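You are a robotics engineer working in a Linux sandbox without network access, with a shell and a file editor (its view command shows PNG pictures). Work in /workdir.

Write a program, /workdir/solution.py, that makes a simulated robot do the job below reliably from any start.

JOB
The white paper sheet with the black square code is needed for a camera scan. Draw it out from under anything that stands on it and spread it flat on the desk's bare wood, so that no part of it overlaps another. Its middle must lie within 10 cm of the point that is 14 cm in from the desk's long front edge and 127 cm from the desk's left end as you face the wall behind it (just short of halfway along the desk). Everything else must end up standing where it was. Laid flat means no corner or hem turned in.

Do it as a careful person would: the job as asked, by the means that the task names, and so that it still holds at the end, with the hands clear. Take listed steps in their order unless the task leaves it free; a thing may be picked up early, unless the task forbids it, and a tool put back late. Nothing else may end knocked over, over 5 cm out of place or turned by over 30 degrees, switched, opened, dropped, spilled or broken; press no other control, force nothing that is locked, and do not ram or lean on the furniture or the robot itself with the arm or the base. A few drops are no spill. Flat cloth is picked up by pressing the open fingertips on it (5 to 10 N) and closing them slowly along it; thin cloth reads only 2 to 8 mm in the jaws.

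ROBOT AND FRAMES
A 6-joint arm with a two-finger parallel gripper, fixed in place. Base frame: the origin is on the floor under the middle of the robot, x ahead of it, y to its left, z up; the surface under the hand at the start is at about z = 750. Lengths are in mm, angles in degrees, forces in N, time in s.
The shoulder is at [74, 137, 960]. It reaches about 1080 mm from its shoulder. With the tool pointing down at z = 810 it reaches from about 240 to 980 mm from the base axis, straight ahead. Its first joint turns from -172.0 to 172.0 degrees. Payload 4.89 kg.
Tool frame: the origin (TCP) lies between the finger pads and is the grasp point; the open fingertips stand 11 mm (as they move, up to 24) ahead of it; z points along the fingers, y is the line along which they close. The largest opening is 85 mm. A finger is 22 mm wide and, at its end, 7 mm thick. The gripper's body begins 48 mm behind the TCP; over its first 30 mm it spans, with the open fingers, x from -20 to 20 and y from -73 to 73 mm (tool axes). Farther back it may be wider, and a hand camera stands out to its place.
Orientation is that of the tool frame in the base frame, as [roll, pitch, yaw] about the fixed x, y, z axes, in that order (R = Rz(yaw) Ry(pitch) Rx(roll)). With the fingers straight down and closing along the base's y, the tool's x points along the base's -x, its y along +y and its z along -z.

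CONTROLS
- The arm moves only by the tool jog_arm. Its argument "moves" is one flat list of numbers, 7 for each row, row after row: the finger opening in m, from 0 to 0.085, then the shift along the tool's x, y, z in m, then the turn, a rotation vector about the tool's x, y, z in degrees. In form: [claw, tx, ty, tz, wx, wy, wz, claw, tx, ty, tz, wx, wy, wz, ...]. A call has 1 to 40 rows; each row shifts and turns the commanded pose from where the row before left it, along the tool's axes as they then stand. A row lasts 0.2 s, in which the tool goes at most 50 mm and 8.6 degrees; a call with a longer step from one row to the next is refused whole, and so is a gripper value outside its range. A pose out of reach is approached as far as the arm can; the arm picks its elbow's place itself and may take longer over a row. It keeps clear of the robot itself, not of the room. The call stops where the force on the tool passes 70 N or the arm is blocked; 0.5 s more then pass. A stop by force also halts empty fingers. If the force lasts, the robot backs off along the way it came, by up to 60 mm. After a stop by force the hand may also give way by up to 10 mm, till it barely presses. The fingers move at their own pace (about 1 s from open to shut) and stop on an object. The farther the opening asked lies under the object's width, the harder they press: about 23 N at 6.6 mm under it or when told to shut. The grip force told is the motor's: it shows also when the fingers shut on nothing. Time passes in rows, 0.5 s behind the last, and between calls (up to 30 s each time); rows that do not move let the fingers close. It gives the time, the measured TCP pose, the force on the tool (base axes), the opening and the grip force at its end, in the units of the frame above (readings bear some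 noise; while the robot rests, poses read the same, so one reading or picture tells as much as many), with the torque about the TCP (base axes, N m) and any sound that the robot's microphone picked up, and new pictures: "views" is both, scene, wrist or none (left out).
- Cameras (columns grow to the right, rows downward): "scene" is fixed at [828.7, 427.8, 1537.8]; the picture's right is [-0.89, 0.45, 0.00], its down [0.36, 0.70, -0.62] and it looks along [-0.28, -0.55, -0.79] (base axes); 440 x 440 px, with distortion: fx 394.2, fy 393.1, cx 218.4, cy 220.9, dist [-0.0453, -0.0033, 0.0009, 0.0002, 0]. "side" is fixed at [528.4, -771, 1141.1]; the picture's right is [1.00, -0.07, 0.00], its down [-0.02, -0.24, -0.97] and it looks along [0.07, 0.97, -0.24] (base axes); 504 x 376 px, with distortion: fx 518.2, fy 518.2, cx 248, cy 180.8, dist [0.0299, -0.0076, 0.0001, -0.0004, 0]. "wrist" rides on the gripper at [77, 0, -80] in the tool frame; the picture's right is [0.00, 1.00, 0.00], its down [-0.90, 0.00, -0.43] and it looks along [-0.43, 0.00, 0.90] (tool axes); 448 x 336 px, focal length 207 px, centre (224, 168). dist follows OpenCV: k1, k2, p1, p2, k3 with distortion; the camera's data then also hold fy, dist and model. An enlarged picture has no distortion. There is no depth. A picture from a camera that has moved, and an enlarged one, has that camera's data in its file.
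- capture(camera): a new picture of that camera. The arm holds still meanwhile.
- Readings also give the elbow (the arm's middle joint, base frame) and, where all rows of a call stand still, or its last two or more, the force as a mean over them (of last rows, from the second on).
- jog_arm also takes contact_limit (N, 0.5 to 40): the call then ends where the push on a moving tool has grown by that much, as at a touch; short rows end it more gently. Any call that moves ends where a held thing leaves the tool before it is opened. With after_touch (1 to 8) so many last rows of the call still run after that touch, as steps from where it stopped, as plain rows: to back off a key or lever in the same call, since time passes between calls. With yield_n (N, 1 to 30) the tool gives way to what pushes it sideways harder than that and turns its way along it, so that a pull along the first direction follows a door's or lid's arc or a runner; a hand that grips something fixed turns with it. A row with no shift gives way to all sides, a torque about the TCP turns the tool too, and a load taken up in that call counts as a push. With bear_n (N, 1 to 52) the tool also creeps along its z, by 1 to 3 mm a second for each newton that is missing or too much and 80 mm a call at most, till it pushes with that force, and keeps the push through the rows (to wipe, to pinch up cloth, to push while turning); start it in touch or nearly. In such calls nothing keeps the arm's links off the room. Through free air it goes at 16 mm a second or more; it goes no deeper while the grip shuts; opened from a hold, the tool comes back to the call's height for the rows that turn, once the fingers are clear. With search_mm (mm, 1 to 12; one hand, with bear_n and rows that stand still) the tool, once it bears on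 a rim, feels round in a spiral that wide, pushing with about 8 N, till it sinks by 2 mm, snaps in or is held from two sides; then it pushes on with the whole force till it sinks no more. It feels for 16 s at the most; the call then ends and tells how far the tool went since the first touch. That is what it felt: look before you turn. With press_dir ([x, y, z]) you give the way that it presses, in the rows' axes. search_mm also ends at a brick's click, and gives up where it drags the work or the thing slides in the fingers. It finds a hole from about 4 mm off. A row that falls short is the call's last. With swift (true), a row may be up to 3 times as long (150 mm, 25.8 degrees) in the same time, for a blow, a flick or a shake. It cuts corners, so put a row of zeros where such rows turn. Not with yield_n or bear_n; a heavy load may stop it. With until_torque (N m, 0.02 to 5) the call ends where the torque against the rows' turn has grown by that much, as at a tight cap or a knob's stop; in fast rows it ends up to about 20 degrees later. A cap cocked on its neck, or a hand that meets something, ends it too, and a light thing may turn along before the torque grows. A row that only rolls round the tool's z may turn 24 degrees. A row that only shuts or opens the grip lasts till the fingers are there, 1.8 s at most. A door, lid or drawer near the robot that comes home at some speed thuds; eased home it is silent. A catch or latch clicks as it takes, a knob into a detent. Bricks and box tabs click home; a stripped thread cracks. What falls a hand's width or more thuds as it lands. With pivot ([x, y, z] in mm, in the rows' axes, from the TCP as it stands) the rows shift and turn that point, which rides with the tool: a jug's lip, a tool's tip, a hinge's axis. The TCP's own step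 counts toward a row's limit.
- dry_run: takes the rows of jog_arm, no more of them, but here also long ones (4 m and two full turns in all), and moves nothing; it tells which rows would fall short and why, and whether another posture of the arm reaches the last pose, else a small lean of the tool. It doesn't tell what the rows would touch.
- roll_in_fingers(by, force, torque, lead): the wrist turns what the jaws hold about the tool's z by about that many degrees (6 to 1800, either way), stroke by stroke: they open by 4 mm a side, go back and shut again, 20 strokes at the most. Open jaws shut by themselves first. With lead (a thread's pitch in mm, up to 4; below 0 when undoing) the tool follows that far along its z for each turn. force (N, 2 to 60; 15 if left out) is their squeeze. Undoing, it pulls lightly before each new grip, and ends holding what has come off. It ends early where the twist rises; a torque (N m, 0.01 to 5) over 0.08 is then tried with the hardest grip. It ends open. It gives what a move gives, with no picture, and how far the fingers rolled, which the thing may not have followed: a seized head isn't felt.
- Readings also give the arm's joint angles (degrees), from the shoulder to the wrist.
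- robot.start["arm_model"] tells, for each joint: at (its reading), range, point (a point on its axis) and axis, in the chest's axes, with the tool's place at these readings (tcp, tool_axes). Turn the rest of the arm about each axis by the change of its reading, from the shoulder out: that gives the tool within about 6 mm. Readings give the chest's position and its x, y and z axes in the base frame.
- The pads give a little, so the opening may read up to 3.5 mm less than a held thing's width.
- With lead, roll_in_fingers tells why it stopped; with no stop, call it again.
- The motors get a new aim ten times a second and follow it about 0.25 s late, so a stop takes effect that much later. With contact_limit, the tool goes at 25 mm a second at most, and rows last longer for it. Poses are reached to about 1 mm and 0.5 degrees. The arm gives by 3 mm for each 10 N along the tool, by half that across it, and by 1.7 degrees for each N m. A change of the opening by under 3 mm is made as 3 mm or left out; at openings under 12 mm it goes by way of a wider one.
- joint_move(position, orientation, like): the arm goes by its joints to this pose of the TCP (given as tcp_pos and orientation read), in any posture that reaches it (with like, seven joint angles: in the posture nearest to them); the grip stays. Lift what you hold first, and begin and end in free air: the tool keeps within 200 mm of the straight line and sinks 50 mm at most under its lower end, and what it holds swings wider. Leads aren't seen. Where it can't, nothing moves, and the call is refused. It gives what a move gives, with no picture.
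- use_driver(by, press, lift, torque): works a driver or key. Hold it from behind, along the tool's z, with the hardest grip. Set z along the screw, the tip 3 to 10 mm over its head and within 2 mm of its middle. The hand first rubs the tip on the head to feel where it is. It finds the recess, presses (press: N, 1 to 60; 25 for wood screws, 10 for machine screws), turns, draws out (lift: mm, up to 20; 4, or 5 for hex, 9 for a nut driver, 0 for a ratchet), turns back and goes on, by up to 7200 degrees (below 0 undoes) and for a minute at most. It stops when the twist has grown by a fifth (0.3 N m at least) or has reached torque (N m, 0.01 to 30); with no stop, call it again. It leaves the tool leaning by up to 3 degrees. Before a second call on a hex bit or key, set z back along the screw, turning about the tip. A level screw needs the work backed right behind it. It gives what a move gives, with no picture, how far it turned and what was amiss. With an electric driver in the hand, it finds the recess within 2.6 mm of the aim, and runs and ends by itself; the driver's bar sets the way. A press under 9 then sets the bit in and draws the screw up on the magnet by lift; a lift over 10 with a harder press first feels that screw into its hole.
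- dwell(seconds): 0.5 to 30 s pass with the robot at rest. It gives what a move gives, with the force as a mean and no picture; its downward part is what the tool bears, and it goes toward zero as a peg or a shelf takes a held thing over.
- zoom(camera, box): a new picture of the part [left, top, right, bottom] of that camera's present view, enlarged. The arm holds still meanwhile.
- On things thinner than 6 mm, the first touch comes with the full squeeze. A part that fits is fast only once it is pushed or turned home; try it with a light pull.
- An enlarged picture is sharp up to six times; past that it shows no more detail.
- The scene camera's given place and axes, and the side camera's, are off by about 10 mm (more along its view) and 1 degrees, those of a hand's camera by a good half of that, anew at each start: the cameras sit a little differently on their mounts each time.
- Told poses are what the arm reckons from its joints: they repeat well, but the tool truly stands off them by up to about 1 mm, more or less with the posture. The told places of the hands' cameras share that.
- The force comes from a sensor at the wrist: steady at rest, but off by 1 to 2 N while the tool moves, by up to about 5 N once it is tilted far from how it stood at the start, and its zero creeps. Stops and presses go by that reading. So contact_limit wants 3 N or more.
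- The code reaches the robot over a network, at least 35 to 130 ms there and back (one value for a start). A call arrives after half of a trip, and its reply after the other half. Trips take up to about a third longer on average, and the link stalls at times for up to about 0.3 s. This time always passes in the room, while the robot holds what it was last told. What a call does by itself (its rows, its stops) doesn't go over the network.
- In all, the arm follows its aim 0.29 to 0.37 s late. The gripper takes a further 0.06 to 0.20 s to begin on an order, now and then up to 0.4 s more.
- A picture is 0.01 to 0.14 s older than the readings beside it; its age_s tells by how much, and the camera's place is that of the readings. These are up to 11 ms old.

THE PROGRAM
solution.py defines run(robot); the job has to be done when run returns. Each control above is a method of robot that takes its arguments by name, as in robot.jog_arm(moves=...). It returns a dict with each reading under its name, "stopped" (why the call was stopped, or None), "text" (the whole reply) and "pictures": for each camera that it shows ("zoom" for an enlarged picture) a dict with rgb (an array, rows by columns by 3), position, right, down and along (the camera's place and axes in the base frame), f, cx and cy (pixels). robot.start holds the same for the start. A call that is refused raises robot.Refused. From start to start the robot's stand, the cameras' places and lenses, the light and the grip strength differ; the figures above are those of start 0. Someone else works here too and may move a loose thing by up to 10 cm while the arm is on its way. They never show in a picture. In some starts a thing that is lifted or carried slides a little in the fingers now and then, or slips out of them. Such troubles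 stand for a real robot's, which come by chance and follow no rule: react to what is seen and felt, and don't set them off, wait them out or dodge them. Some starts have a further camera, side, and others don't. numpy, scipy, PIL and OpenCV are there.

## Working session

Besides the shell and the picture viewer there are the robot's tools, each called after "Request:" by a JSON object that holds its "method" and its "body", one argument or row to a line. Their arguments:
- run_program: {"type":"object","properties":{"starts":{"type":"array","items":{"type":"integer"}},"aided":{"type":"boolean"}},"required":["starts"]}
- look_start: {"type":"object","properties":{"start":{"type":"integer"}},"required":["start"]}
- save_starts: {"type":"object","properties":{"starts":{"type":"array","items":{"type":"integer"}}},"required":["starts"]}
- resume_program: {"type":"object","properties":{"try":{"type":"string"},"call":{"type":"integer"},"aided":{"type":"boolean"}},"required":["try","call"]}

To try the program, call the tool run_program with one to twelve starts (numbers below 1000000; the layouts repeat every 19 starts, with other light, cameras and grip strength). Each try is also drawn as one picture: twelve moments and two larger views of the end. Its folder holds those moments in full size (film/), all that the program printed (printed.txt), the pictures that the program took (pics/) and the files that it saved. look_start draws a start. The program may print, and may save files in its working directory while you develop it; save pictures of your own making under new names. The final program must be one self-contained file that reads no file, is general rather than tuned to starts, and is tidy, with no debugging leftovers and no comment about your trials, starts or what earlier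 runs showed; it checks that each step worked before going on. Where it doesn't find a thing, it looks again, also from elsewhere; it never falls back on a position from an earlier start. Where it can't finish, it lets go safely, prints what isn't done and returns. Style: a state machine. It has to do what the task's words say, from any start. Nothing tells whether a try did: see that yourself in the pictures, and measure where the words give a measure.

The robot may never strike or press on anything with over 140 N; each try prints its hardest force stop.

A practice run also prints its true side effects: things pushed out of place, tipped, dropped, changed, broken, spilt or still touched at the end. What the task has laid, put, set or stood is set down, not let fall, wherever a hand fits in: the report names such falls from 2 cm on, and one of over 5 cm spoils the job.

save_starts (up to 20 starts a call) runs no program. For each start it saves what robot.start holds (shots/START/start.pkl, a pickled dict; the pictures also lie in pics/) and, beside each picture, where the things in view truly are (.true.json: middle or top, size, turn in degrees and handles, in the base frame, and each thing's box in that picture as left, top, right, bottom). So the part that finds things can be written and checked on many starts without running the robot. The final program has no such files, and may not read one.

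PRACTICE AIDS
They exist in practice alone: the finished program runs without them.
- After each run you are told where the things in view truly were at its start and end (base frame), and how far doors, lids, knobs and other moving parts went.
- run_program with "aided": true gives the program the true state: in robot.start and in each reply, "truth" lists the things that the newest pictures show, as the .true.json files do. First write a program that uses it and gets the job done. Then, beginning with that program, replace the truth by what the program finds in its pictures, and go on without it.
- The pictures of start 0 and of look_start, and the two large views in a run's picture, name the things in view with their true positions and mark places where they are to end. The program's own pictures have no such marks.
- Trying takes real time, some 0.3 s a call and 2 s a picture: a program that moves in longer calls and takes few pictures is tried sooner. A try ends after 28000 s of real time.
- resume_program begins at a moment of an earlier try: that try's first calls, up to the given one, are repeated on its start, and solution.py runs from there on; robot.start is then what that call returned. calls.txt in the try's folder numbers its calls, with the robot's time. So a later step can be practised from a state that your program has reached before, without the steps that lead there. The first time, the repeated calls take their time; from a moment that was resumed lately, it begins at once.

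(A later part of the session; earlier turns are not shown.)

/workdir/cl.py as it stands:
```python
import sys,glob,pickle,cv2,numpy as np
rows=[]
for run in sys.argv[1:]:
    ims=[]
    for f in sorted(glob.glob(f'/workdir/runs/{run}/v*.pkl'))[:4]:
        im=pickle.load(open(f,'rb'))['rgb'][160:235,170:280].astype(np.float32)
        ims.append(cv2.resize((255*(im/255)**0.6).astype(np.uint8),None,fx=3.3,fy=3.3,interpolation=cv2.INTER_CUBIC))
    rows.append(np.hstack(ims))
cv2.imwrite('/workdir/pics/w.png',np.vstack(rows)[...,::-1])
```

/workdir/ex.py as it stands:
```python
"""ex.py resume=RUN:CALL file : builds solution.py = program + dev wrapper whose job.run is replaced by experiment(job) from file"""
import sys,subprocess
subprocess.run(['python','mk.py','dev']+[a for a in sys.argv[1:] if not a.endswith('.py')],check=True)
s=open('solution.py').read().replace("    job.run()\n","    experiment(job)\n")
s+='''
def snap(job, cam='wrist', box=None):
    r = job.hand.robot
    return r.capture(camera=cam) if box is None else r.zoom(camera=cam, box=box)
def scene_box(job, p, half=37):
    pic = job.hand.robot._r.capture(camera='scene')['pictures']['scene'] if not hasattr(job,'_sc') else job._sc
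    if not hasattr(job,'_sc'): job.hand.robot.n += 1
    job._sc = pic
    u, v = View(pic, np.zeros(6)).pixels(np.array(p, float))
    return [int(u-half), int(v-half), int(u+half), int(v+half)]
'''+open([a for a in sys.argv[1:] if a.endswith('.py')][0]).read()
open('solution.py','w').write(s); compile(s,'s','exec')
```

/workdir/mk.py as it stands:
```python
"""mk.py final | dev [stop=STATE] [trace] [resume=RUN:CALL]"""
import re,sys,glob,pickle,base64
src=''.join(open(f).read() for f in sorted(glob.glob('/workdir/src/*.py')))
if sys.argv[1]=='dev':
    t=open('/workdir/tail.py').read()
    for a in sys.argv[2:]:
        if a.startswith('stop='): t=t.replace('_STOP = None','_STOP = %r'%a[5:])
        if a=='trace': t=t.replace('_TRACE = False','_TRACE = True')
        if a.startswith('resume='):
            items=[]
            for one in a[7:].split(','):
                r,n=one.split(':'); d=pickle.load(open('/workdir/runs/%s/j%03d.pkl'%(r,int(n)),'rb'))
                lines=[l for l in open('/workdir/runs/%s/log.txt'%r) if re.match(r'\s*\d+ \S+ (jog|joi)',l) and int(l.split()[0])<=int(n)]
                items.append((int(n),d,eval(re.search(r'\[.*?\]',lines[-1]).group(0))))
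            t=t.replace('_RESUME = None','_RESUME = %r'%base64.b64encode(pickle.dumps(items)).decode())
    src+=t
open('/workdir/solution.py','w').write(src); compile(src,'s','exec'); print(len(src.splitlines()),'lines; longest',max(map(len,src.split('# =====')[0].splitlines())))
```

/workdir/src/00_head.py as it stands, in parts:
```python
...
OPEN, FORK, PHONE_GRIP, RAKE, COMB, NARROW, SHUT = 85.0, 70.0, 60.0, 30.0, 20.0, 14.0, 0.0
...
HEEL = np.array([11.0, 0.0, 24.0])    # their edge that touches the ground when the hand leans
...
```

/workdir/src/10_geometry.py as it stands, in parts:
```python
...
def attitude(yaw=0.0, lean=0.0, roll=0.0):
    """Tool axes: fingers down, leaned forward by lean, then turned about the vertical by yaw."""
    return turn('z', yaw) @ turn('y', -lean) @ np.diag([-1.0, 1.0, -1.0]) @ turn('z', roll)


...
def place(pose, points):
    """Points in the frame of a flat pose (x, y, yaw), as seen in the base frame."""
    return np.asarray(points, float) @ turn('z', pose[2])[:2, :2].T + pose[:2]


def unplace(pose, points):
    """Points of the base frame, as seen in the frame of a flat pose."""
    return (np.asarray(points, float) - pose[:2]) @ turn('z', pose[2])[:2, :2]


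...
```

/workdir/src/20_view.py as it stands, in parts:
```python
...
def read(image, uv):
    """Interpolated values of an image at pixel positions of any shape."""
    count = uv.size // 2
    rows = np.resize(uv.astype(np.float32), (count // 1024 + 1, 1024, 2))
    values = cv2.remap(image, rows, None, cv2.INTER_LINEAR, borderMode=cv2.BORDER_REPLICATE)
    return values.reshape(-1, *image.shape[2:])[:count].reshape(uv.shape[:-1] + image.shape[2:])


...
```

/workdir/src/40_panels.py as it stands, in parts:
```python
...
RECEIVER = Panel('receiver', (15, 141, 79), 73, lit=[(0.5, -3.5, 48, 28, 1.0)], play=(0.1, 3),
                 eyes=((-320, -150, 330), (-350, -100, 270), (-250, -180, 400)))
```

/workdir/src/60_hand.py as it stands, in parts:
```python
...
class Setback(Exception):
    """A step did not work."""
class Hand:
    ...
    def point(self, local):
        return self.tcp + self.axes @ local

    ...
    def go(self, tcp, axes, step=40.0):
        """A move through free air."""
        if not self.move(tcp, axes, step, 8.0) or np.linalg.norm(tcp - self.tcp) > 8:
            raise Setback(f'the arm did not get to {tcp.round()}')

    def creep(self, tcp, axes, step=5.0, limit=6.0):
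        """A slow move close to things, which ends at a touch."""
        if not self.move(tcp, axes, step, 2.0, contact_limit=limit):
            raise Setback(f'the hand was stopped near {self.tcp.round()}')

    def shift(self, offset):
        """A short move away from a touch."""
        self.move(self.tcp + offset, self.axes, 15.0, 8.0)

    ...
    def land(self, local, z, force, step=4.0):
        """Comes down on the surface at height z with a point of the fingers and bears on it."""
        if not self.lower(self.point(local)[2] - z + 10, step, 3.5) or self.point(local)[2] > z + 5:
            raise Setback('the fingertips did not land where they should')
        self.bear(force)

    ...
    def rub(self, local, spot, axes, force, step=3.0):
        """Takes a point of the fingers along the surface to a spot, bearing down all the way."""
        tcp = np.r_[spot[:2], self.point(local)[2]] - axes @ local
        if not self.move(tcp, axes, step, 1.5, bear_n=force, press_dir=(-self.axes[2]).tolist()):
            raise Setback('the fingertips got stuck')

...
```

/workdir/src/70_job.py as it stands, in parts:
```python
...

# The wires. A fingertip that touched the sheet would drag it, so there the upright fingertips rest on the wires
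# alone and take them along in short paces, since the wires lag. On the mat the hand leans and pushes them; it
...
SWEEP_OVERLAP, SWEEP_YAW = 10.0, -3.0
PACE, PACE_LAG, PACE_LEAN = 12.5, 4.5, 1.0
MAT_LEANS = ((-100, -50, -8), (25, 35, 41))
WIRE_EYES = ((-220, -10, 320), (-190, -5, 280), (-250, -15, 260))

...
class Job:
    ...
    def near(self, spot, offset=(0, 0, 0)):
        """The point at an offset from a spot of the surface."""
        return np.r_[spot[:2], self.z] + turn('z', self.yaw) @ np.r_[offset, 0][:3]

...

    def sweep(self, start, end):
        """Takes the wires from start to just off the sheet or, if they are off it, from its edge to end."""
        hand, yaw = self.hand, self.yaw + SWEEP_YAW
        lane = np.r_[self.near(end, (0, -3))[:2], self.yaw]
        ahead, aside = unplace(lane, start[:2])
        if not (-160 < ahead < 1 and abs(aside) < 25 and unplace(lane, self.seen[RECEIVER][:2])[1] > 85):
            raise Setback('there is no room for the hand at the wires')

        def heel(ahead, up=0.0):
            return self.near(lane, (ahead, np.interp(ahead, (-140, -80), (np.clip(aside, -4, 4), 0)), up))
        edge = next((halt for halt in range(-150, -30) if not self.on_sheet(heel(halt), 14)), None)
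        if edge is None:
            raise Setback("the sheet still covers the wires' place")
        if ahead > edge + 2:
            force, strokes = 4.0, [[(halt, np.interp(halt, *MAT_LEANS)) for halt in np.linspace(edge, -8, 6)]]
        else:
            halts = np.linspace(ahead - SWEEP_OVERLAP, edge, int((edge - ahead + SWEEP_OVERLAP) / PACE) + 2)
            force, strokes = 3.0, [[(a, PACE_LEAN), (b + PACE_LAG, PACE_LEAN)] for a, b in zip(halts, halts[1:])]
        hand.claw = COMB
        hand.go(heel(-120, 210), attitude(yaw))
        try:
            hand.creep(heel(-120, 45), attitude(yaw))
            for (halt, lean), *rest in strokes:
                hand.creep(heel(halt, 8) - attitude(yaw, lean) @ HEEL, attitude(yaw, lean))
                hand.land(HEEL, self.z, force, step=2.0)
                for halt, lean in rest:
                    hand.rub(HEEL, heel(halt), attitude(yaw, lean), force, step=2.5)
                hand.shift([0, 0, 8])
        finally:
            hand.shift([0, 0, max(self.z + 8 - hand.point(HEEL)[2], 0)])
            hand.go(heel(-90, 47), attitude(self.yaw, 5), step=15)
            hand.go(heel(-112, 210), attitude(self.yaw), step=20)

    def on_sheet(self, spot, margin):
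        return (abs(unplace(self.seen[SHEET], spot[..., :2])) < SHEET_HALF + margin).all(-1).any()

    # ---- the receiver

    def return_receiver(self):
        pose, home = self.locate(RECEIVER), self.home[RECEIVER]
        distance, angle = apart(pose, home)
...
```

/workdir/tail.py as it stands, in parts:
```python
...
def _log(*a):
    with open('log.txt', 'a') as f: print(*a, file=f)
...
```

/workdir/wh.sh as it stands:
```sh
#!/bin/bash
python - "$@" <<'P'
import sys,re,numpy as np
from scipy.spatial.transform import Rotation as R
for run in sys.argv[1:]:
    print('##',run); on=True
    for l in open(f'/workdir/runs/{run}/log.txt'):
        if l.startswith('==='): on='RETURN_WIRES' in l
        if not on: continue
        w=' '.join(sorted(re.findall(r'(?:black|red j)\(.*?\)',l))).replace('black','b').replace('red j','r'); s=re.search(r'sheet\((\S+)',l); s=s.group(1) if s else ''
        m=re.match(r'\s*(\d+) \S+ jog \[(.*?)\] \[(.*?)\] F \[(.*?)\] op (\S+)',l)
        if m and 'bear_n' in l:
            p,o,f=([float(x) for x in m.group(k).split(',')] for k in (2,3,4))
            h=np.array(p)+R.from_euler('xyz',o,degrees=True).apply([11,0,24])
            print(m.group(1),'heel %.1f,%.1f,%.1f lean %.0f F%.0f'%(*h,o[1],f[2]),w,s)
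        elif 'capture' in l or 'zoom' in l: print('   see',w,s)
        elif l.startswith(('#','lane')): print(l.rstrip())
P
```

```bash
cd /workdir && cp old/src_068/60_hand.py src/60_hand.py && cat > e1.py <<'P'
LEFT, CLAW = 2.0, 0.0
def experiment(job):
    hand = job.hand
    end = min((job.home[w] for w in job.wires), key=job.depth)
    start = min((job.seen[w] for w in job.wires), key=job.depth)
    lane = np.r_[job.near(end, (0, -3))[:2], job.yaw]
    ahead, aside = unplace(lane, start[:2])
    _log('# start', start, 'aside', aside)
    heel = lambda ahead, up=0.0: job.near(lane, (ahead, np.clip(aside, -4, 6) + LEFT, up))
    axes = attitude(job.yaw + SWEEP_YAW, PACE_LEAN)
    edge = next(h for h in range(-150, -30) if not job.on_sheet(heel(h), 14))
    hand.claw = CLAW
    hand.go(heel(-120, 210), attitude(job.yaw + SWEEP_YAW))
    hand.creep(heel(-120, 45), axes)
    halts = np.linspace(ahead - SWEEP_OVERLAP, edge, int((edge - ahead + SWEEP_OVERLAP) / PACE) + 2)
    for a, b in zip(halts, halts[1:]):
        hand.creep(heel(a, 8) - axes @ HEEL, axes)
        hand.land(HEEL, job.z, 3.0, step=2.0)
        hand.rub(HEEL, heel(b + PACE_LAG), axes, 3.0, step=2.5); snap(job)
        hand.shift([0, 0, 8])
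    snap(job)
P
python ex.py trace resume=068_start33:96,067_start28:96,068_start34:96,067_start31:117 e1.py
```

```text
1318 lines; longest 113
```

Request:
{"method": "resume_program", "body": {
  "try": "068_start33",
  "call": 96,
  "aided": true
}}

```text
start 33: the program ran to its end; ended at 191 s after 28 calls; force stops 0; side effects: phone was pushed out of place; red jumper was pushed out of place; picture: runs/075_start33/film.png
truly, at the start (base frame, mm): marker sheet middle [917.0, 13.0, 753.0], its own corners [[877.0, 190.0, 753.0], [763.0, -84.0, 753.0], [957.0, -165.0, 753.0], [1071.0, 109.0, 754.0]], 100% lying open; desk front strip top [600.0, -370.0, 750.0], turned -90.0 degrees; aisle side propeller middle [851.0, -140.0, 870.0], turned -90.0 degrees; aisle side small motor middle [857.0, -156.0, 857.0], turned to 0.0 degrees (shut 0.0, open 360.0)
truly, at the end (base frame, mm): marker sheet middle [783.0, 18.0, 752.0], its own corners [[753.0, 198.0, 753.0], [624.0, -70.0, 750.0], [813.0, -161.0, 753.0], [942.0, 106.0, 753.0]], 100% lying open; desk front strip top [600.0, -370.0, 750.0], turned -90.0 degrees; black jumper wire middle [937.0, 29.0, 755.0]; red jumper wire middle [937.0, 26.0, 754.0]; desk mat middle [983.0, -78.0, 751.0], turned -88.0 degrees; receiver stand middle [850.0, 125.0, 770.0], turned to 58.0 degrees (shut 0.0, open 58.0); inner heavy motor middle [1034.0, 14.0, 864.0], turned to -0.0 degrees (shut 0.0, open 360.0); receiver power button middle [808.0, 65.0, 825.0], slid to -0.0 (shut 0.0, open 1.0); receiver search button middle [804.0, 65.0, 811.0], slid to -0.0 (shut 0.0, open 1.0); receiver band button middle [800.0, 65.0, 798.0], slid to -0.0 (shut 0.0, open 1.0); receiver channel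 button middle [796.0, 65.0, 784.0], slid to -0.0 (shut 0.0, open 1.0); inner whip aerial middle [831.0, 84.0, 875.0], turned to -0.2 degrees (shut 0.0, open 75.0); receiver record button middle [792.0, 65.0, 771.0], slid to -0.0 (shut 0.0, open 1.0); video receiver middle [810.0, 127.0, 793.0], turned -92.0 degrees; propeller nut middle [1034.0, 14.0, 911.0], turned -90.0 degrees; inner small motor middle [1071.0, -32.0, 857.0], turned to -0.0 degrees (shut 0.0, open 360.0)
truly, parts that move: aisle side small motor turns from 0 (shut) to 360 (open) degrees: 0 at the start, 0 to 0 on the way, 0 at the end; inner whip aerial turns from 0 (shut) to 75 (open) degrees: -0.1 at the start, -0.2 to -0.1 on the way, -0.2 at the end; receiver power button slides from 0 (shut) to 1 (open) mm: -0 at the start, -0 to -0 on the way, -0 at the end; outer whip aerial turns from 0 (shut) to 75 (open) degrees: -0.1 at the start, -0.1 to -0.1 on the way, -0.1 at the end; receiver search button slides from 0 (shut) to 1 (open) mm: -0 at the start, -0 to -0 on the way, -0 at the end; receiver band button slides from 0 (shut) to 1 (open) mm: -0 at the start, -0 to -0 on the way, -0 at the end; receiver channel button slides from 0 (shut) to 1 (open) mm: -0 at the start, -0 to -0 on the way, -0 at the end; inner heavy motor turns from 0 (shut) to 360 (open) degrees: -0 at the start, -0 to -0 on the way, -0 at the end
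```

```bash
cd /workdir && r=$(ls runs | tail -1); ./wh.sh $r | sed 's/ top754//g; s/,754 / /g' | grep -v see; python cl.py $r
```

```text
## 075_start33
# start [884.3  32.7   0. ] aside 4.4515023151538475
102 heel 874.3,34.5,754.8 lean 1 F3 b(875,27 a-9 top755) r(886,24 a-7) 781,18,-25.7
103 heel 889.9,34.4,754.9 lean 1 F4 b(890,27 a-10 top755) r(897,26 a-14 top755) 782,18,-25.7
108 heel 886.7,34.6,754.6 lean 1 F3 b(890,27 a-9 top755) r(897,25 a-14) 782,18,-25.7
109 heel 902.2,34.1,754.6 lean 1 F4 b(904,27 a-11 top755) r(911,26 a-19 top755) 782,18,-25.7
114 heel 898.1,34.6,754.4 lean 1 F3 b(905,27 a-12 top755) r(911,26 a-18) 782,18,-25.7
115 heel 914.6,35.1,754.3 lean 1 F5 b(920,29,755 a-15 top756) r(923,26 a-19 top755) 782,18,-25.7
120 heel 910.6,35.0,753.5 lean 1 F3 b(921,29 a-15 top755) r(923,26 a-19) 782,18,-25.7
121 heel 926.1,34.9,753.7 lean 1 F1 b(935,29 a-15 top755) r(937,26 a-18) 783,18,-25.7
```

View /workdir/pics/w.png

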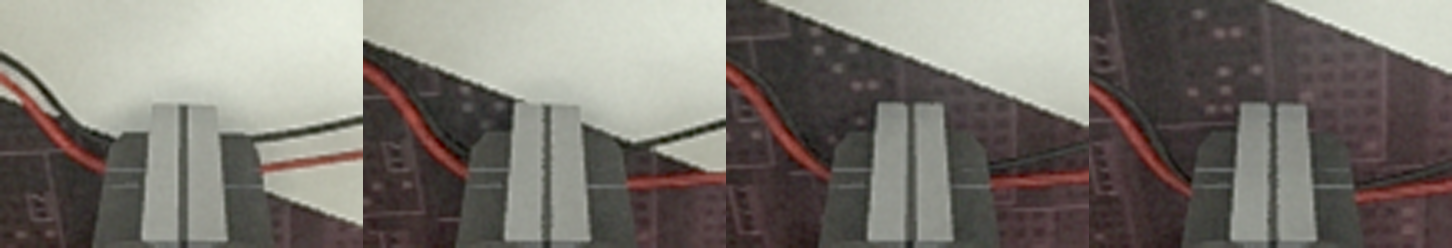

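```bash
cd /workdir && python - <<'P'
p='src/70_job.py'; s=open(p).read()
a=s.index('# The wires. A fingertip'); b=s.index('WIRE_EYES =')
s=s[:a]+'''# The wires. A fingertip that touched the sheet would drag it, so there the shut, upright fingers rest on the
# wires alone and take them along in short paces. They keep to the straight part left of the bow, as the bend
# could hook on them. On the mat the parted fingers push the wires, leaning more the nearer they come to
# their place, to reach in under what overhangs there.
PACE, PACE_LAG, PACE_LEAN = 14.0, 3.0, 1.0
PACE_SPOT = (-10.0, 2.0)                    # from the rear wire's bow to where the heel lands
SWEEP_LEANS, SWEEP_YAW = ((-100, -50, -8), (25, 35, 41)), -3.0
'''+s[b:]
a=s.index('    def sweep(self'); b=s.index('    def on_sheet(self')
s=s[:a]+'''    def sweep(self, start, end):
        """Takes the wires from start to just off the sheet or, if they are off it, from its edge to end."""
        lane = np.r_[self.near(end, (0, -3))[:2], self.yaw]
        ahead, aside = unplace(lane, start[:2])
        if not (-160 < ahead < 1 and abs(aside) < 15 and unplace(lane, self.seen[RECEIVER][:2])[1] > 85):
            raise Setback('there is no room for the hand at the wires')
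        edge = next((halt for halt in range(-150, -30) if not self.on_sheet(place(lane, (halt, 2)), 14)), None)
        if edge is None:
            raise Setback("the sheet still covers the wires' place")
        if ahead > edge + 2:
            stroke = [(halt, np.interp(halt, (edge, -80), (2, 0)), np.interp(halt, *SWEEP_LEANS))
                      for halt in np.linspace(edge, -8, 6)]
            self.rub_along(lane, [stroke], COMB, 4.0)
        else:
            first, left = np.add((ahead, aside), PACE_SPOT)
            halts = np.linspace(first, edge - 4, int((edge - 4 - first) / PACE) + 2)
            paces = [[(a, left, PACE_LEAN), (b + PACE_LAG, left, PACE_LEAN)] for a, b in zip(halts, halts[1:])]
            self.rub_along(lane, paces, SHUT, 3.0)

    def rub_along(self, lane, strokes, claw, force):
        """Rubs the heel along strokes of (ahead, left, lean) in the wires' lane, coming and going from above."""
        hand, upright = self.hand, attitude(self.yaw + SWEEP_YAW)
        hand.claw = claw
        hand.go(self.near(lane, (-120, 2, 210)), upright)
        try:
            hand.creep(self.near(lane, (-120, 2, 45)), upright)
            for stroke in strokes:
                (spot, axes), *rest = [(self.near(lane, halt[:2]), attitude(self.yaw + SWEEP_YAW, halt[2]))
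                                       for halt in stroke]
                hand.creep(spot + [0, 0, 8] - axes @ HEEL, axes)
                hand.land(HEEL, self.z, force, step=2.0)
                for spot, axes in rest:
                    hand.rub(HEEL, spot, axes, force, step=2.5)
                hand.shift([0, 0, 8])
        finally:
            hand.shift([0, 0, max(self.z + 8 - hand.point(HEEL)[2], 0)])
            hand.go(self.near(lane, (-90, 0, 47)), attitude(self.yaw, 5), step=15)
            hand.go(self.near(lane, (-112, 2, 210)), attitude(self.yaw), step=20)

'''+s[b:]
open(p,'w').write(s)
P
python mk.py dev trace stop=FREE_SHEET
```

```text
1325 lines; longest 113
```

Request:
{"method": "run_program", "body": {
  "starts": [18386,241,38,39,40,41],
  "aided": true
}}

```text
start 18386: the program ran to its end; ended at 247 s after 144 calls; force stops 0; side effects: phone was pushed out of place; picture: runs/076_start18386/film.png
truly, at the start (base frame, mm): marker sheet middle [917.0, -37.0, 753.0], its own corners [[877.0, 140.0, 753.0], [763.0, -134.0, 753.0], [957.0, -215.0, 753.0], [1071.0, 60.0, 754.0]], 100% lying open; desk front strip top [600.0, -420.0, 750.0], turned -90.0 degrees; propeller nut middle [659.0, 297.0, 907.0], turned -90.0 degrees; aisle side heavy motor middle [659.0, 297.0, 860.0], turned to -0.0 degrees (shut 0.0, open 360.0); usb stick middle [844.0, 195.0, 758.0], turned -4.0 degrees
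truly, at the end (base frame, mm): marker sheet middle [784.0, -32.0, 752.0], its own corners [[756.0, 147.0, 753.0], [624.0, -119.0, 750.0], [813.0, -212.0, 753.0], [944.0, 54.0, 753.0]], 100% lying open; desk front strip top [600.0, -420.0, 750.0], turned -90.0 degrees; inner whip aerial middle [834.0, 33.0, 875.0], turned to -0.2 degrees (shut 0.0, open 75.0); propeller nut middle [1034.0, -36.0, 911.0], turned -90.0 degrees; outer whip aerial middle [838.0, 109.0, 877.0], turned to -0.2 degrees (shut 0.0, open 75.0); receiver power button middle [811.0, 14.0, 825.0], slid to -0.0 (shut 0.0, open 1.0); inner heavy motor middle [1034.0, -36.0, 864.0], turned to 0.0 degrees (shut 0.0, open 360.0); lock nut middle [856.0, -206.0, 877.0], turned -90.0 degrees; aisle side propeller middle [850.0, -190.0, 870.0], turned -90.0 degrees; aisle side small motor middle [856.0, -206.0, 857.0], turned to 0.0 degrees (shut 0.0, open 360.0); video receiver middle [813.0, 75.0, 793.0], turned -93.0 degrees; receiver stand middle [853.0, 73.0, 770.0], turned to 58.0 degrees (shut 0.0, open 58.0); inner small motor middle [1070.0, -82.0, 857.0], turned to -0.0 degrees (shut 0.0, open 360.0); cream flight battery middle [983.0, -190.0, 881.0], turned -90.0 degrees; battery strap middle [1008.0, -233.0, 901.0], turned to -0.0 degrees (shut 0.0, open 150.0); red jumper wire middle [1004.0, -27.0, 754.0]
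truly, parts that move: aisle side heavy motor turns from 0 (shut) to 360 (open) degrees: -0 at the start, -0 to -0 on the way, -0 at the end; aisle side small motor turns from 0 (shut) to 360 (open) degrees: 0 at the start, 0 to 0 on the way, 0 at the end; battery strap turns from 0 (shut) to 150 (open) degrees: -0 at the start, -0 to -0 on the way, -0 at the end; outer small motor turns from 0 (shut) to 360 (open) degrees: -0 at the start, -0 to -0 on the way, -0 at the end; inner whip aerial turns from 0 (shut) to 75 (open) degrees: -0 at the start, -0.2 to -0 on the way, -0.2 at the end; receiver power button slides from 0 (shut) to 1 (open) mm: -0 at the start, -0 to -0 on the way, -0 at the end; receiver search button slides from 0 (shut) to 1 (open) mm: -0 at the start, -0 to -0 on the way, -0 at the end; receiver band button slides from 0 (shut) to 1 (open) mm: -0 at the start, -0 to -0 on the way, -0 at the end
Done: the sheet lies flat in its place and the other things are back where they were.

start 241: the program ran to its end; ended at 387 s after 210 calls; force stops 0; side effects: phone was pushed out of place; picture: runs/076_start241/film.png
truly, at the start (base frame, mm): marker sheet middle [917.0, -37.0, 753.0], its own corners [[877.0, 140.0, 753.0], [763.0, -134.0, 753.0], [957.0, -215.0, 753.0], [1071.0, 60.0, 754.0]], 100% lying open; desk front strip top [600.0, -420.0, 750.0], turned -90.0 degrees; propeller nut middle [659.0, 297.0, 907.0], turned -90.0 degrees; aisle side heavy motor middle [659.0, 297.0, 860.0], turned to -0.0 degrees (shut 0.0, open 360.0); usb stick middle [844.0, 195.0, 758.0], turned -4.0 degrees
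truly, at the end (base frame, mm): marker sheet middle [787.0, -30.0, 752.0], its own corners [[753.0, 149.0, 754.0], [630.0, -121.0, 750.0], [821.0, -208.0, 753.0], [944.0, 62.0, 753.0]], 100% lying open; desk front strip top [600.0, -420.0, 750.0], turned -90.0 degrees; inner whip aerial middle [835.0, 37.0, 875.0], turned to -0.2 degrees (shut 0.0, open 75.0); receiver power button middle [812.0, 17.0, 825.0], slid to -0.0 (shut 0.0, open 1.0); receiver search button middle [808.0, 17.0, 811.0], slid to -0.0 (shut 0.0, open 1.0); outer whip aerial middle [837.0, 113.0, 877.0], turned to -0.2 degrees (shut 0.0, open 75.0); receiver band button middle [804.0, 17.0, 798.0], slid to -0.0 (shut 0.0, open 1.0); propeller nut middle [1034.0, -36.0, 911.0], turned -90.0 degrees; receiver channel button middle [800.0, 17.0, 784.0], slid to -0.0 (shut 0.0, open 1.0); video receiver middle [813.0, 79.0, 793.0], turned -91.0 degrees; receiver record button middle [795.0, 18.0, 771.0], slid to -0.0 (shut 0.0, open 1.0); inner heavy motor middle [1034.0, -36.0, 864.0], turned to 0.0 degrees (shut 0.0, open 360.0); lock nut middle [856.0, -206.0, 877.0], turned -90.0 degrees; aisle side propeller middle [850.0, -190.0, 870.0], turned -90.0 degrees; black jumper wire middle [916.0, -20.0, 754.0]; aisle side small motor middle [856.0, -206.0, 857.0], turned to 0.0 degrees (shut 0.0, open 360.0)
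truly, parts that move: aisle side heavy motor turns from 0 (shut) to 360 (open) degrees: -0 at the start, -0 to -0 on the way, 0 at the end; aisle side small motor turns from 0 (shut) to 360 (open) degrees: 0 at the start, 0 to 0 on the way, 0 at the end; battery strap turns from 0 (shut) to 150 (open) degrees: -0 at the start, -0 to -0 on the way, -0 at the end; phone stand turns from 0 (shut) to 44 (open) degrees: 44 at the start, 43.8 to 44 on the way, 43.8 at the end; outer small motor turns from 0 (shut) to 360 (open) degrees: -0 at the start, -0 to -0 on the way, -0 at the end; inner whip aerial turns from 0 (shut) to 75 (open) degrees: -0 at the start, -0.2 to -0 on the way, -0.2 at the end; receiver power button slides from 0 (shut) to 1 (open) mm: -0 at the start, -0 to -0 on the way, -0 at the end; receiver search button slides from 0 (shut) to 1 (open) mm: -0 at the start, -0 to -0 on the way, -0 at the end
Setback in putting the wires back: a wire is not in sight.
Setback in putting the wires back: a wire is not in sight.
Setback in putting the wires back: a wire is not in sight.
Setback in putting the wires back: a wire is not in sight.
Setback in putting the wires back: a wire is not in sight.
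Setback in putting the wires back: a wire is not in sight.
Not done: putting the wires back (a wire is not in sight).

start 38: the program ran to its end; ended at 373 s after 206 calls; force stops 0; side effects: phone was pushed out of place; picture: runs/076_start38/film.png
truly, at the start (base frame, mm): marker sheet middle [917.0, 63.0, 753.0], its own corners [[877.0, 240.0, 753.0], [763.0, -34.0, 753.0], [957.0, -115.0, 753.0], [1071.0, 160.0, 754.0]], 100% lying open; desk front strip top [600.0, -320.0, 750.0], turned -90.0 degrees; flight pack middle [760.0, -532.0, 768.0], turned -97.0 degrees
truly, at the end (base frame, mm): marker sheet middle [784.0, 69.0, 752.0], its own corners [[753.0, 248.0, 753.0], [625.0, -19.0, 750.0], [814.0, -110.0, 753.0], [943.0, 157.0, 753.0]], 100% lying open; desk front strip top [600.0, -320.0, 750.0], turned -90.0 degrees; inner whip aerial middle [833.0, 135.0, 875.0], turned to -0.2 degrees (shut 0.0, open 75.0); receiver power button middle [809.0, 115.0, 825.0], slid to -0.0 (shut 0.0, open 1.0); receiver search button middle [805.0, 116.0, 811.0], slid to -0.0 (shut 0.0, open 1.0); outer whip aerial middle [836.0, 211.0, 877.0], turned to -0.2 degrees (shut 0.0, open 75.0); receiver band button middle [801.0, 116.0, 798.0], slid to -0.0 (shut 0.0, open 1.0); propeller nut middle [1034.0, 64.0, 911.0], turned -90.0 degrees; receiver channel button middle [797.0, 116.0, 784.0], slid to -0.0 (shut 0.0, open 1.0); video receiver middle [811.0, 177.0, 793.0], turned -92.0 degrees; receiver record button middle [793.0, 116.0, 771.0], slid to -0.0 (shut 0.0, open 1.0); inner heavy motor middle [1034.0, 64.0, 864.0], turned to -0.0 degrees (shut 0.0, open 360.0); aisle side propeller middle [850.0, -90.0, 870.0],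 turned -90.0 degrees; receiver stand middle [851.0, 176.0, 770.0], turned to 58.0 degrees (shut 0.0, open 58.0); aisle side small motor middle [856.0, -106.0, 857.0], turned to 0.0 degrees (shut 0.0, open 360.0); inner small motor middle [1071.0, 18.0, 857.0], turned to -0.0 degrees (shut 0.0, open 360.0)
truly, parts that move: aisle side small motor turns from 0 (shut) to 360 (open) degrees: 0 at the start, 0 to 0 on the way, 0 at the end; battery strap turns from 0 (shut) to 150 (open) degrees: -0 at the start, -0 to -0 on the way, -0 at the end; outer small motor turns from 0 (shut) to 360 (open) degrees: -0 at the start, -0 to -0 on the way, -0 at the end; receiver band button slides from 0 (shut) to 1 (open) mm: -0 at the start, -0 to -0 on the way, -0 at the end; phone stand turns from 0 (shut) to 44 (open) degrees: 44 at the start, 43.8 to 44 on the way, 43.8 at the end; receiver channel button slides from 0 (shut) to 1 (open) mm: -0 at the start, -0 to -0 on the way, -0 at the end; inner whip aerial turns from 0 (shut) to 75 (open) degrees: -0 at the start, -0.2 to -0 on the way, -0.2 at the end; receiver record button slides from 0 (shut) to 1 (open) mm: -0 at the start, -0 to -0 on the way, -0 at the end
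Setback in putting the wires back: a wire is not in sight.
Setback in putting the wires back: a wire is not in sight.
Setback in putting the wires back: a wire is not in sight.
Setback in putting the wires back: a wire is not in sight.
Setback in putting the wires back: a wire is not in sight.
Setback in putting the wires back: a wire is not in sight.
Not done: putting the wires back (a wire is not in sight).

start 39: the program ran to its end; ended at 264 s after 149 calls; force stops 0; side effects: phone was pushed out of place; picture: runs/076_start39/film.png
truly, at the start (base frame, mm): marker sheet middle [917.0, -37.0, 753.0], its own corners [[877.0, 140.0, 753.0], [763.0, -134.0, 753.0], [957.0, -215.0, 753.0], [1071.0, 60.0, 754.0]], 100% lying open; desk front strip top [600.0, -420.0, 750.0], turned -90.0 degrees; propeller nut middle [659.0, 297.0, 907.0], turned -90.0 degrees
truly, at the end (base frame, mm): marker sheet middle [784.0, -31.0, 752.0], its own corners [[753.0, 148.0, 753.0], [626.0, -120.0, 750.0], [815.0, -211.0, 753.0], [943.0, 57.0, 753.0]], 100% lying open; desk front strip top [600.0, -420.0, 750.0], turned -90.0 degrees; inner whip aerial middle [833.0, 34.0, 875.0], turned to -0.2 degrees (shut 0.0, open 75.0); propeller nut middle [1034.0, -36.0, 911.0], turned -90.0 degrees; outer whip aerial middle [836.0, 111.0, 877.0], turned to -0.2 degrees (shut 0.0, open 75.0); receiver power button middle [810.0, 15.0, 825.0], slid to -0.0 (shut 0.0, open 1.0); receiver search button middle [806.0, 15.0, 811.0], slid to -0.0 (shut 0.0, open 1.0); inner heavy motor middle [1034.0, -36.0, 864.0], turned to -0.0 degrees (shut 0.0, open 360.0); lock nut middle [856.0, -206.0, 877.0], turned -90.0 degrees; aisle side propeller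 middle [850.0, -190.0, 870.0], turned -90.0 degrees; aisle side small motor middle [856.0, -206.0, 857.0], turned to -0.0 degrees (shut 0.0, open 360.0); video receiver middle [812.0, 77.0, 793.0], turned -92.0 degrees; receiver stand middle [851.0, 75.0, 770.0], turned to 58.0 degrees (shut 0.0, open 58.0); inner small motor middle [1071.0, -82.0, 857.0], turned to 0.0 degrees (shut 0.0, open 360.0); cream flight battery middle [984.0, -190.0, 881.0], turned -90.0 degrees; battery strap middle [1008.0, -233.0, 901.0], turned to -0.0 degrees (shut 0.0, open 150.0)
truly, parts that move: aisle side small motor turns from 0 (shut) to 360 (open) degrees: 0 at the start, 0 to 0 on the way, -0 at the end; battery strap turns from 0 (shut) to 150 (open) degrees: -0 at the start, -0 to -0 on the way, -0 at the end; inner whip aerial turns from 0 (shut) to 75 (open) degrees: -0 at the start, -0.2 to -0 on the way, -0.2 at the end; phone stand turns from 0 (shut) to 44 (open) degrees: 44 at the start, 43.8 to 44 on the way, 43.8 at the end; receiver power button slides from 0 (shut) to 1 (open) mm: -0 at the start, -0 to -0 on the way, -0 at the end; receiver search button slides from 0 (shut) to 1 (open) mm: -0 at the start, -0 to -0 on the way, -0 at the end; receiver band button slides from 0 (shut) to 1 (open) mm: -0 at the start, -0 to -0 on the way, -0 at the end; receiver channel button slides from 0 (shut) to 1 (open) mm: -0 at the start, -0 to -0 on the way, -0 at the end
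Done: the sheet lies flat in its place and the other things are back where they were.

start 40: the program ran to its end; ended at 317 s after 205 calls; force stops 0; side effects: phone was pushed out of place; picture: runs/076_start40/film.png
truly, at the start (base frame, mm): marker sheet middle [917.0, 13.0, 753.0], its own corners [[877.0, 190.0, 753.0], [763.0, -84.0, 753.0], [957.0, -165.0, 753.0], [1071.0, 110.0, 754.0]], 100% lying open; desk front strip top [600.0, -370.0, 750.0], turned -90.0 degrees; lock nut middle [857.0, -156.0, 877.0], turned -90.0 degrees; aisle side propeller middle [851.0, -140.0, 870.0], turned -90.0 degrees; aisle side small motor middle [857.0, -156.0, 857.0], turned to 0.0 degrees (shut 0.0, open 360.0); outer propeller middle [948.0, -343.0, 870.0], turned -90.0 degrees; flight pack middle [760.0, -582.0, 768.0], turned -97.0 degrees; outer small motor middle [959.0, -332.0, 857.0], turned to -0.0 degrees (shut 0.0, open 360.0)
truly, at the end (base frame, mm): marker sheet middle [786.0, 18.0, 752.0], its own corners [[752.0, 197.0, 755.0], [630.0, -74.0, 750.0], [821.0, -160.0, 753.0], [943.0, 110.0, 753.0]], 100% lying open; inner whip aerial middle [834.0, 85.0, 875.0], turned to -0.2 degrees (shut 0.0, open 75.0); propeller nut middle [1034.0, 14.0, 911.0], turned -90.0 degrees; outer whip aerial middle [836.0, 161.0, 877.0], turned to -0.2 degrees (shut 0.0, open 75.0); receiver power button middle [812.0, 65.0, 825.0], slid to -0.0 (shut 0.0, open 1.0); inner heavy motor middle [1034.0, 14.0, 864.0], turned to 0.0 degrees (shut 0.0, open 360.0); lock nut middle [856.0, -156.0, 877.0], turned -90.0 degrees; aisle side propeller middle [850.0, -140.0, 870.0], turned -90.0 degrees; aisle side small motor middle [856.0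, -156.0, 857.0], turned to 0.0 degrees (shut 0.0, open 360.0); video receiver middle [812.0, 127.0, 793.0], turned -91.0 degrees; receiver stand middle [852.0, 126.0, 770.0], turned to 58.0 degrees (shut 0.0, open 58.0); inner small motor middle [1071.0, -32.0, 857.0], turned to 0.0 degrees (shut 0.0, open 360.0); cream flight battery middle [984.0, -140.0, 881.0], turned -90.0 degrees; battery strap middle [1008.0, -183.0, 901.0], turned to -0.0 degrees (shut 0.0, open 150.0); black jumper wire middle [1005.0, 25.0, 754.0]; red jumper wire middle [1007.0, 23.0, 754.0]
truly, parts that move: aisle side small motor turns from 0 (shut) to 360 (open) degrees: 0 at the start, 0 to 0 on the way, 0 at the end; outer small motor turns from 0 (shut) to 360 (open) degrees: -0 at the start, -0 to -0 on the way, -0 at the end; battery strap turns from 0 (shut) to 150 (open) degrees: -0 at the start, -0 to -0 on the way, -0 at the end; phone stand turns from 0 (shut) to 44 (open) degrees: 44 at the start, 43.9 to 44 on the way, 44 at the end; inner whip aerial turns from 0 (shut) to 75 (open) degrees: -0 at the start, -0.2 to -0 on the way, -0.2 at the end; receiver power button slides from 0 (shut) to 1 (open) mm: -0 at the start, -0 to -0 on the way, -0 at the end; receiver search button slides from 0 (shut) to 1 (open) mm: -0 at the start, -0 to -0 on the way, -0 at the end; receiver band button slides from 0 (shut) to 1 (open) mm: -0 at the start, -0 to -0 on the way, -0 at the end
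The phone has slipped; taking a new hold.
The phone has slipped; taking a new hold.
The phone has slipped; taking a new hold.
Done: the sheet lies flat in its place and the other things are back where they were.

start 41: the program ran to its end; ended at 251 s after 144 calls; force stops 0; side effects: phone was pushed out of place; picture: runs/076_start41/film.png
truly, at the start (base frame, mm): marker sheet middle [917.0, 63.0, 753.0], its own corners [[877.0, 240.0, 753.0], [763.0, -34.0, 753.0], [957.0, -115.0, 753.0], [1071.0, 160.0, 754.0]], 100% lying open; desk front strip top [600.0, -320.0, 750.0], turned -90.0 degrees; lock nut middle [857.0, -106.0, 877.0], turned -90.0 degrees; aisle side propeller middle [851.0, -90.0, 870.0], turned -90.0 degrees; aisle side small motor middle [857.0, -106.0, 857.0], turned to 0.0 degrees (shut 0.0, open 360.0); flight pack middle [760.0, -532.0, 768.0], turned -97.0 degrees; outer propeller middle [948.0, -293.0, 870.0], turned -90.0 degrees; outer small motor middle [959.0, -282.0, 857.0], turned to -0.0 degrees (shut 0.0, open 360.0)
truly, at the end (base frame, mm): marker sheet middle [783.0, 68.0, 752.0], its own corners [[755.0, 247.0, 753.0], [623.0, -18.0, 750.0], [810.0, -112.0, 753.0], [943.0, 154.0, 753.0]], 100% lying open; desk front strip top [600.0, -320.0, 750.0], turned -90.0 degrees; inner whip aerial middle [832.0, 133.0, 875.0], turned to -0.2 degrees (shut 0.0, open 75.0); propeller nut middle [1034.0, 64.0, 911.0], turned -90.0 degrees; outer whip aerial middle [837.0, 209.0, 877.0], turned to -0.2 degrees (shut 0.0, open 75.0); receiver power button middle [809.0, 114.0, 825.0], slid to -0.0 (shut 0.0, open 1.0); receiver search button middle [805.0, 114.0, 811.0], slid to -0.0 (shut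 0.0, open 1.0); inner heavy motor middle [1034.0, 64.0, 864.0], turned to -0.0 degrees (shut 0.0, open 360.0); receiver band button middle [801.0, 114.0, 798.0], slid to -0.0 (shut 0.0, open 1.0); lock nut middle [856.0, -106.0, 877.0], turned -90.0 degrees; aisle side propeller middle [850.0, -90.0, 870.0], turned -90.0 degrees; receiver channel button middle [796.0, 114.0, 784.0], slid to -0.0 (shut 0.0, open 1.0); aisle side small motor middle [856.0, -106.0, 857.0], turned to -0.0 degrees (shut 0.0, open 360.0); video receiver middle [812.0, 176.0, 793.0], turned -93.0 degrees; receiver record button middle [792.0, 115.0, 771.0], slid to -0.0 (shut 0.0, open 1.0); inner small motor middle [1071.0, 18.0, 857.0], turned to -0.0 degrees (shut 0.0, open 360.0)
truly, parts that move: aisle side small motor turns from 0 (shut) to 360 (open) degrees: 0 at the start, 0 to 0 on the way, -0 at the end; outer small motor turns from 0 (shut) to 360 (open) degrees: -0 at the start, -0 to -0 on the way, -0 at the end; battery strap turns from 0 (shut) to 150 (open) degrees: -0 at the start, -0 to -0 on the way, -0 at the end; receiver power button slides from 0 (shut) to 1 (open) mm: -0 at the start, -0 to -0 on the way, -0 at the end; receiver search button slides from 0 (shut) to 1 (open) mm: -0 at the start, -0 to -0 on the way, -0 at the end; receiver band button slides from 0 (shut) to 1 (open) mm: -0 at the start, -0 to -0 on the way, -0 at the end; phone stand turns from 0 (shut) to 44 (open) degrees: 44 at the start, 43.8 to 44 on the way, 43.8 at the end; receiver channel button slides from 0 (shut) to 1 (open) mm: -0 at the start, -0 to -0 on the way, -0 at the end
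Done: the sheet lies flat in its place and the other things are back where they were.
```

```bash
cd /workdir && ./wh.sh $(ls runs | grep ^076) 2>&1 | sed 's/ top75[45]//g; s/,75[45] / /g' | uniq | awk '!/lean (2[89]|3[0-9])/' | cut -c1-130
```

```text
## 076_start18386
   see b(875,-25 a-10) r(886,-28 a-8) 782,-32,-26.4
103 heel 874.8,-16.7,753.8 lean 1 F3 b(875,-25 a-10) r(886,-28 a-8) 782,-32,-26.4
104 heel 888.8,-17.1,753.7 lean 1 F6 b(889,-25 a-11) r(897,-26 a-16 top756) 782,-32,-26.2
108 heel 887.2,-16.8,753.9 lean 1 F3 b(889,-25 a-10) r(897,-26 a-16) 783,-32,-26.3
109 heel 903.8,-17.6,754.3 lean 1 F1 b(905,-25 a-11 top756) r(911,-26 a-17) 783,-32,-26.4
113 heel 901.3,-16.1,753.6 lean 1 F5 b(905,-25 a-11 top756) r(911,-26 a-17) 783,-32,-26.3
114 heel 916.7,-17.4,753.9 lean 1 F2 b(920,-27 a-10 top757) r(924,-27 a-19) 784,-32,-26.3
   see b(920,-27 a-10 top758) 784,-32,-26.3
   see b(920,-27 a-10 top758) r(924,-27 a-19) 784,-32,-26.3
131 heel 921.5,-18.6,752.8 lean 25 F6 b(920,-27 a-10 top757) r(924,-27 a-19) 784,-32,-26.3
136 heel 1012.0,-19.3,752.8 lean 41 F2 b(1007,-27 a-9 top757) r(1005,-27 a-25) 784,-32,-26.3
   see  784,-32,-26.3
   see b(1007,-27 a-9 top757) r(1004,-27 a-24) 784,-32,-26.3
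## 076_start241
   see b(879,-20 a-8) r(890,-22 a-6) 786,-30,-24.5
103 heel 879.2,-10.8,754.1 lean 1 F3 b(879,-20 a-8) r(890,-22 a-6) 786,-30,-24.5
104 heel 893.8,-10.9,754.0 lean 1 F2 b(893,-19 a-10) r(902,-21 a-12) 786,-30,-24.5
108 heel 891.9,-11.6,754.2 lean 1 F3 b(893,-19 a-10) r(902,-21 a-13) 786,-30,-24.5
109 heel 907.6,-10.8,754.0 lean 1 F2 b(907,-19 a-11) r(913,-20 a-14) 787,-30,-24.5
113 heel 904.8,-10.6,753.6 lean 1 F4 b(907,-19 a-10) r(913,-20 a-14) 787,-30,-24.5
114 heel 919.8,-11.0,754.1 lean 1 F5 b(917,-20 a-2 top756) r(924,-23 a1 top756) 787,-30,-24.5
   see  787,-30,-24.5
   see b(917,-20 a-1) r(924,-23 a1) 787,-30,-24.5
131 heel 927.9,-18.8,753.1 lean 26 F4 b(917,-20,756 a-1 top761) r(924,-23 a1) 787,-30,-24.5
136 heel 1013.3,-19.8,753.2 lean 41 F2 b(917,-20 a0) r(1008,-24 a-1) 787,-30,-24.5
   see  787,-30,-24.5
   see b(917,-20 a0) r(1008,-24 a-1) 787,-30,-24.5
153 heel 927.8,-18.4,753.0 lean 26 F4 b(917,-20,757 a0 top763) r(1008,-24 a-1) 787,-30,-24.5
158 heel 1013.1,-19.9,753.2 lean 41 F3 b(916,-20 a-1 top757) r(1008,-24 a-1) 787,-30,-24.5
   see  787,-30,-24.5
   see b(916,-20 a-1 top757) r(1008,-24 a-0) 787,-30,-24.5
175 heel 926.6,-19.1,753.1 lean 26 F4 b(916,-20 a1 top756) r(1008,-24 a-0) 787,-30,-24.5
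180 heel 1013.2,-20.5,752.9 lean 41 F3 b(916,-20 a1 top757) r(1008,-24 a-1) 787,-30,-24.5
   see b(916,-20 a1 top757) 787,-30,-24.5
   see b(916,-20 a1 top757) r(1008,-24 a-0) 787,-30,-24.5
## 076_start38
   see b(877,77 a-9) r(888,74 a-8) 783,69,-25.7
103 heel 878.1,87.0,754.0 lean 1 F3 b(877,77 a-9) r(888,74 a-8) 783,69,-25.7
104 heel 892.9,86.5,754.1 lean 1 F1 b(891,77 a-9) r(899,76 a-18) 783,69,-25.8
108 heel 891.7,86.6,754.1 lean 1 F3 b(891,77 a-9 top756) r(899,76 a-18) 783,69,-25.8
109 heel 905.5,86.6,754.1 lean 1 F2 b(901,78 a-14) r(905,77 a-20) 783,69,-25.8
113 heel 903.7,85.8,753.9 lean 1 F4 b(901,78 a-15) r(905,77 a-20) 783,69,-25.8
114 heel 919.3,86.4,754.1 lean 1 F1 b(913,80 a-16) r(916,78 a-21) 783,69,-25.7
   see  783,69,-25.7
   see b(913,80 a-16) r(916,78 a-21) 783,69,-25.7
127 heel 921.6,82.7,753.3 lean 25 F3 b(914,80,756 a-18 top762) r(916,78 a-19) 783,69,-25.7
132 heel 1013.8,80.7,752.9 lean 41 F4 b(1007,83,758 a-41 top761) r(1007,78 a-27 top758) 783,69,-25.7
   see  783,69,-25.7
   see b(1010,84 a-48 top757) r(1008,77 a-27 top756) 783,69,-25.7
149 heel 921.8,83.1,752.9 lean 25 F4 b(1010,84 a-48 top757) r(1008,77 a-27 top756) 783,69,-25.7
154 heel 1013.4,81.2,752.8 lean 41 F4 b(1037,91,759 a-27 top765) r(1011,76,756 a-23 top761) 784,69,-25.6
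   see  784,69,-25.6
   see r(1012,75,756 a-20 top763) 784,69,-25.6
171 heel 920.8,82.1,752.8 lean 25 F6 b(1038,91,756 a-26 top758) r(1012,75,756 a-20 top763) 784,69,-25.6
176 heel 1013.0,80.0,753.0 lean 41 F3 b(1038,91,756 a-25 top758) r(1013,75,756 a-19 top762) 784,69,-25.7
   see  784,69,-25.7
   see r(1013,75,756 a-19 top762) 784,69,-25.7
   see  784,69,-25.7
   see r(1013,75,756 a-19 top762) 784,69,-25.7
   see  784,69,-25.7
   see r(1013,75,756 a-19 top762) 784,69,-25.7
   see  784,69,-25.7
   see r(1013,75,756 a-19 top762) 784,69,-25.7
## 076_start39
   see b(875,-23 a-9) r(887,-26 a-7) 782,-32,-25.5
103 heel 874.0,-12.6,754.2 lean 1 F3 b(876,-23 a-9) r(887,-26 a-7) 782,-32,-25.5
104 heel 888.0,-13.0,753.9 lean 1 F4 b(887,-23 a-10 top756) r(897,-24 a-18) 783,-32,-25.5
108 heel 884.7,-13.0,754.1 lean 1 F3 b(888,-22 a-11) r(897,-24 a-18) 783,-32,-25.5
109 heel 898.4,-12.9,754.2 lean 1 F5 b(901,-22 a-15 top757) r(906,-23 a-22) 784,-32,-25.5
113 heel 895.8,-12.7,754.2 lean 1 F3 b(901,-22 a-15 top756) r(906,-23 a-21) 784,-32,-25.5
114 heel 908.6,-12.8,754.4 lean 1 F1 b(910,-21 a-17) r(913,-23 a-21) 784,-32,-25.5
118 heel 906.6,-13.2,754.2 lean 1 F3 b(910,-21 a-17) r(913,-23 a-21) 784,-32,-25.5
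119 heel 919.0,-12.4,754.2 lean 1 F3 b(918,-20 a-19) r(920,-23 a-21) 784,-32,-25.5
   see  784,-32,-25.5
   see b(918,-20 a-19) r(920,-23 a-21) 784,-32,-25.5
136 heel 920.9,-17.2,753.2 lean 25 F4 b(919,-20,756 a-19 top760) r(920,-23 a-21) 784,-32,-25.5
141 heel 1011.7,-18.8,753.0 lean 41 F2 b(1012,-22,758 a-35 top762) r(1005,-31 a-15) 784,-32,-25.4
   see  784,-32,-25.4
   see b(1011,-21 a-35 top758) r(1005,-31 a-14) 784,-32,-25.4
## 076_start40
   see b(878,28 a-7) r(888,26 a-6) 785,18,-24.5
164 heel 876.8,35.4,753.9 lean 1 F4 b(878,28 a-7 top757) r(889,26 a-6) 785,18,-24.5
165 heel 893.8,34.9,754.4 lean 1 F2 b(894,28 a-8 top756) r(903,28 a-17) 785,18,-24.4
169 heel 890.6,35.2,754.0 lean 1 F4 b(894,28 a-10 top757) r(903,28 a-17) 785,18,-24.4
170 heel 907.4,34.6,754.8 lean 0 F1 b(911,27 a-11) r(915,26 a-15) 786,18,-24.5
174 heel 904.5,35.6,754.2 lean 1 F3 b(910,27 a-10) r(915,26 a-15) 786,18,-24.5
175 heel 920.7,34.9,754.5 lean 1 F2 b(923,27 a-10) r(926,25 a-11) 786,18,-24.4
   see  786,18,-24.4
   see b(923,27 a-9) r(926,25 a-10) 786,18,-24.4
192 heel 921.4,29.6,753.2 lean 25 F4 b(923,27 a-9) r(926,25 a-10) 786,18,-24.4
197 heel 1010.9,29.2,753.3 lean 41 F2 b(1005,25 a-3) r(1008,23 a-5) 786,18,-24.3
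   see  786,18,-24.3
   see b(1005,25 a-3) r(1007,23 a-5) 786,18,-24.3
## 076_start41
   see b(874,75 a-10) r(884,72 a-9) 781,68,-26.4
103 heel 873.6,82.7,754.3 lean 1 F3 b(874,75 a-10) r(884,72 a-8) 781,68,-26.4
104 heel 890.4,82.4,754.2 lean 1 F4 b(891,75 a-10 top756) r(898,73 a-12) 782,68,-26.6
108 heel 887.5,82.4,753.8 lean 2 F4 b(890,75 a-9 top756) r(898,73 a-12) 782,68,-26.6
109 heel 903.3,83.5,754.3 lean 1 F2 b(906,76 a-10) r(911,74 a-13) 782,68,-26.4
113 heel 902.0,82.5,753.8 lean 1 F4 b(906,76 a-9 top757) r(912,74 a-13) 782,68,-26.4
114 heel 917.3,83.1,754.5 lean 1 F2 b(917,75 a-4) r(923,73 a-6) 782,68,-26.6
   see  782,68,-26.6
   see b(917,75 a-4) r(923,73 a-6) 782,68,-26.6
   see b(917,75 a-4) 782,68,-26.6
131 heel 920.1,82.1,753.1 lean 25 F4 b(917,75 a-4) r(923,73 a-6) 782,68,-26.6
136 heel 1010.4,79.3,753.1 lean 41 F5 b(1004,73 a-9) r(1006,71 a-11) 783,68,-26.5
   see  783,68,-26.5
```

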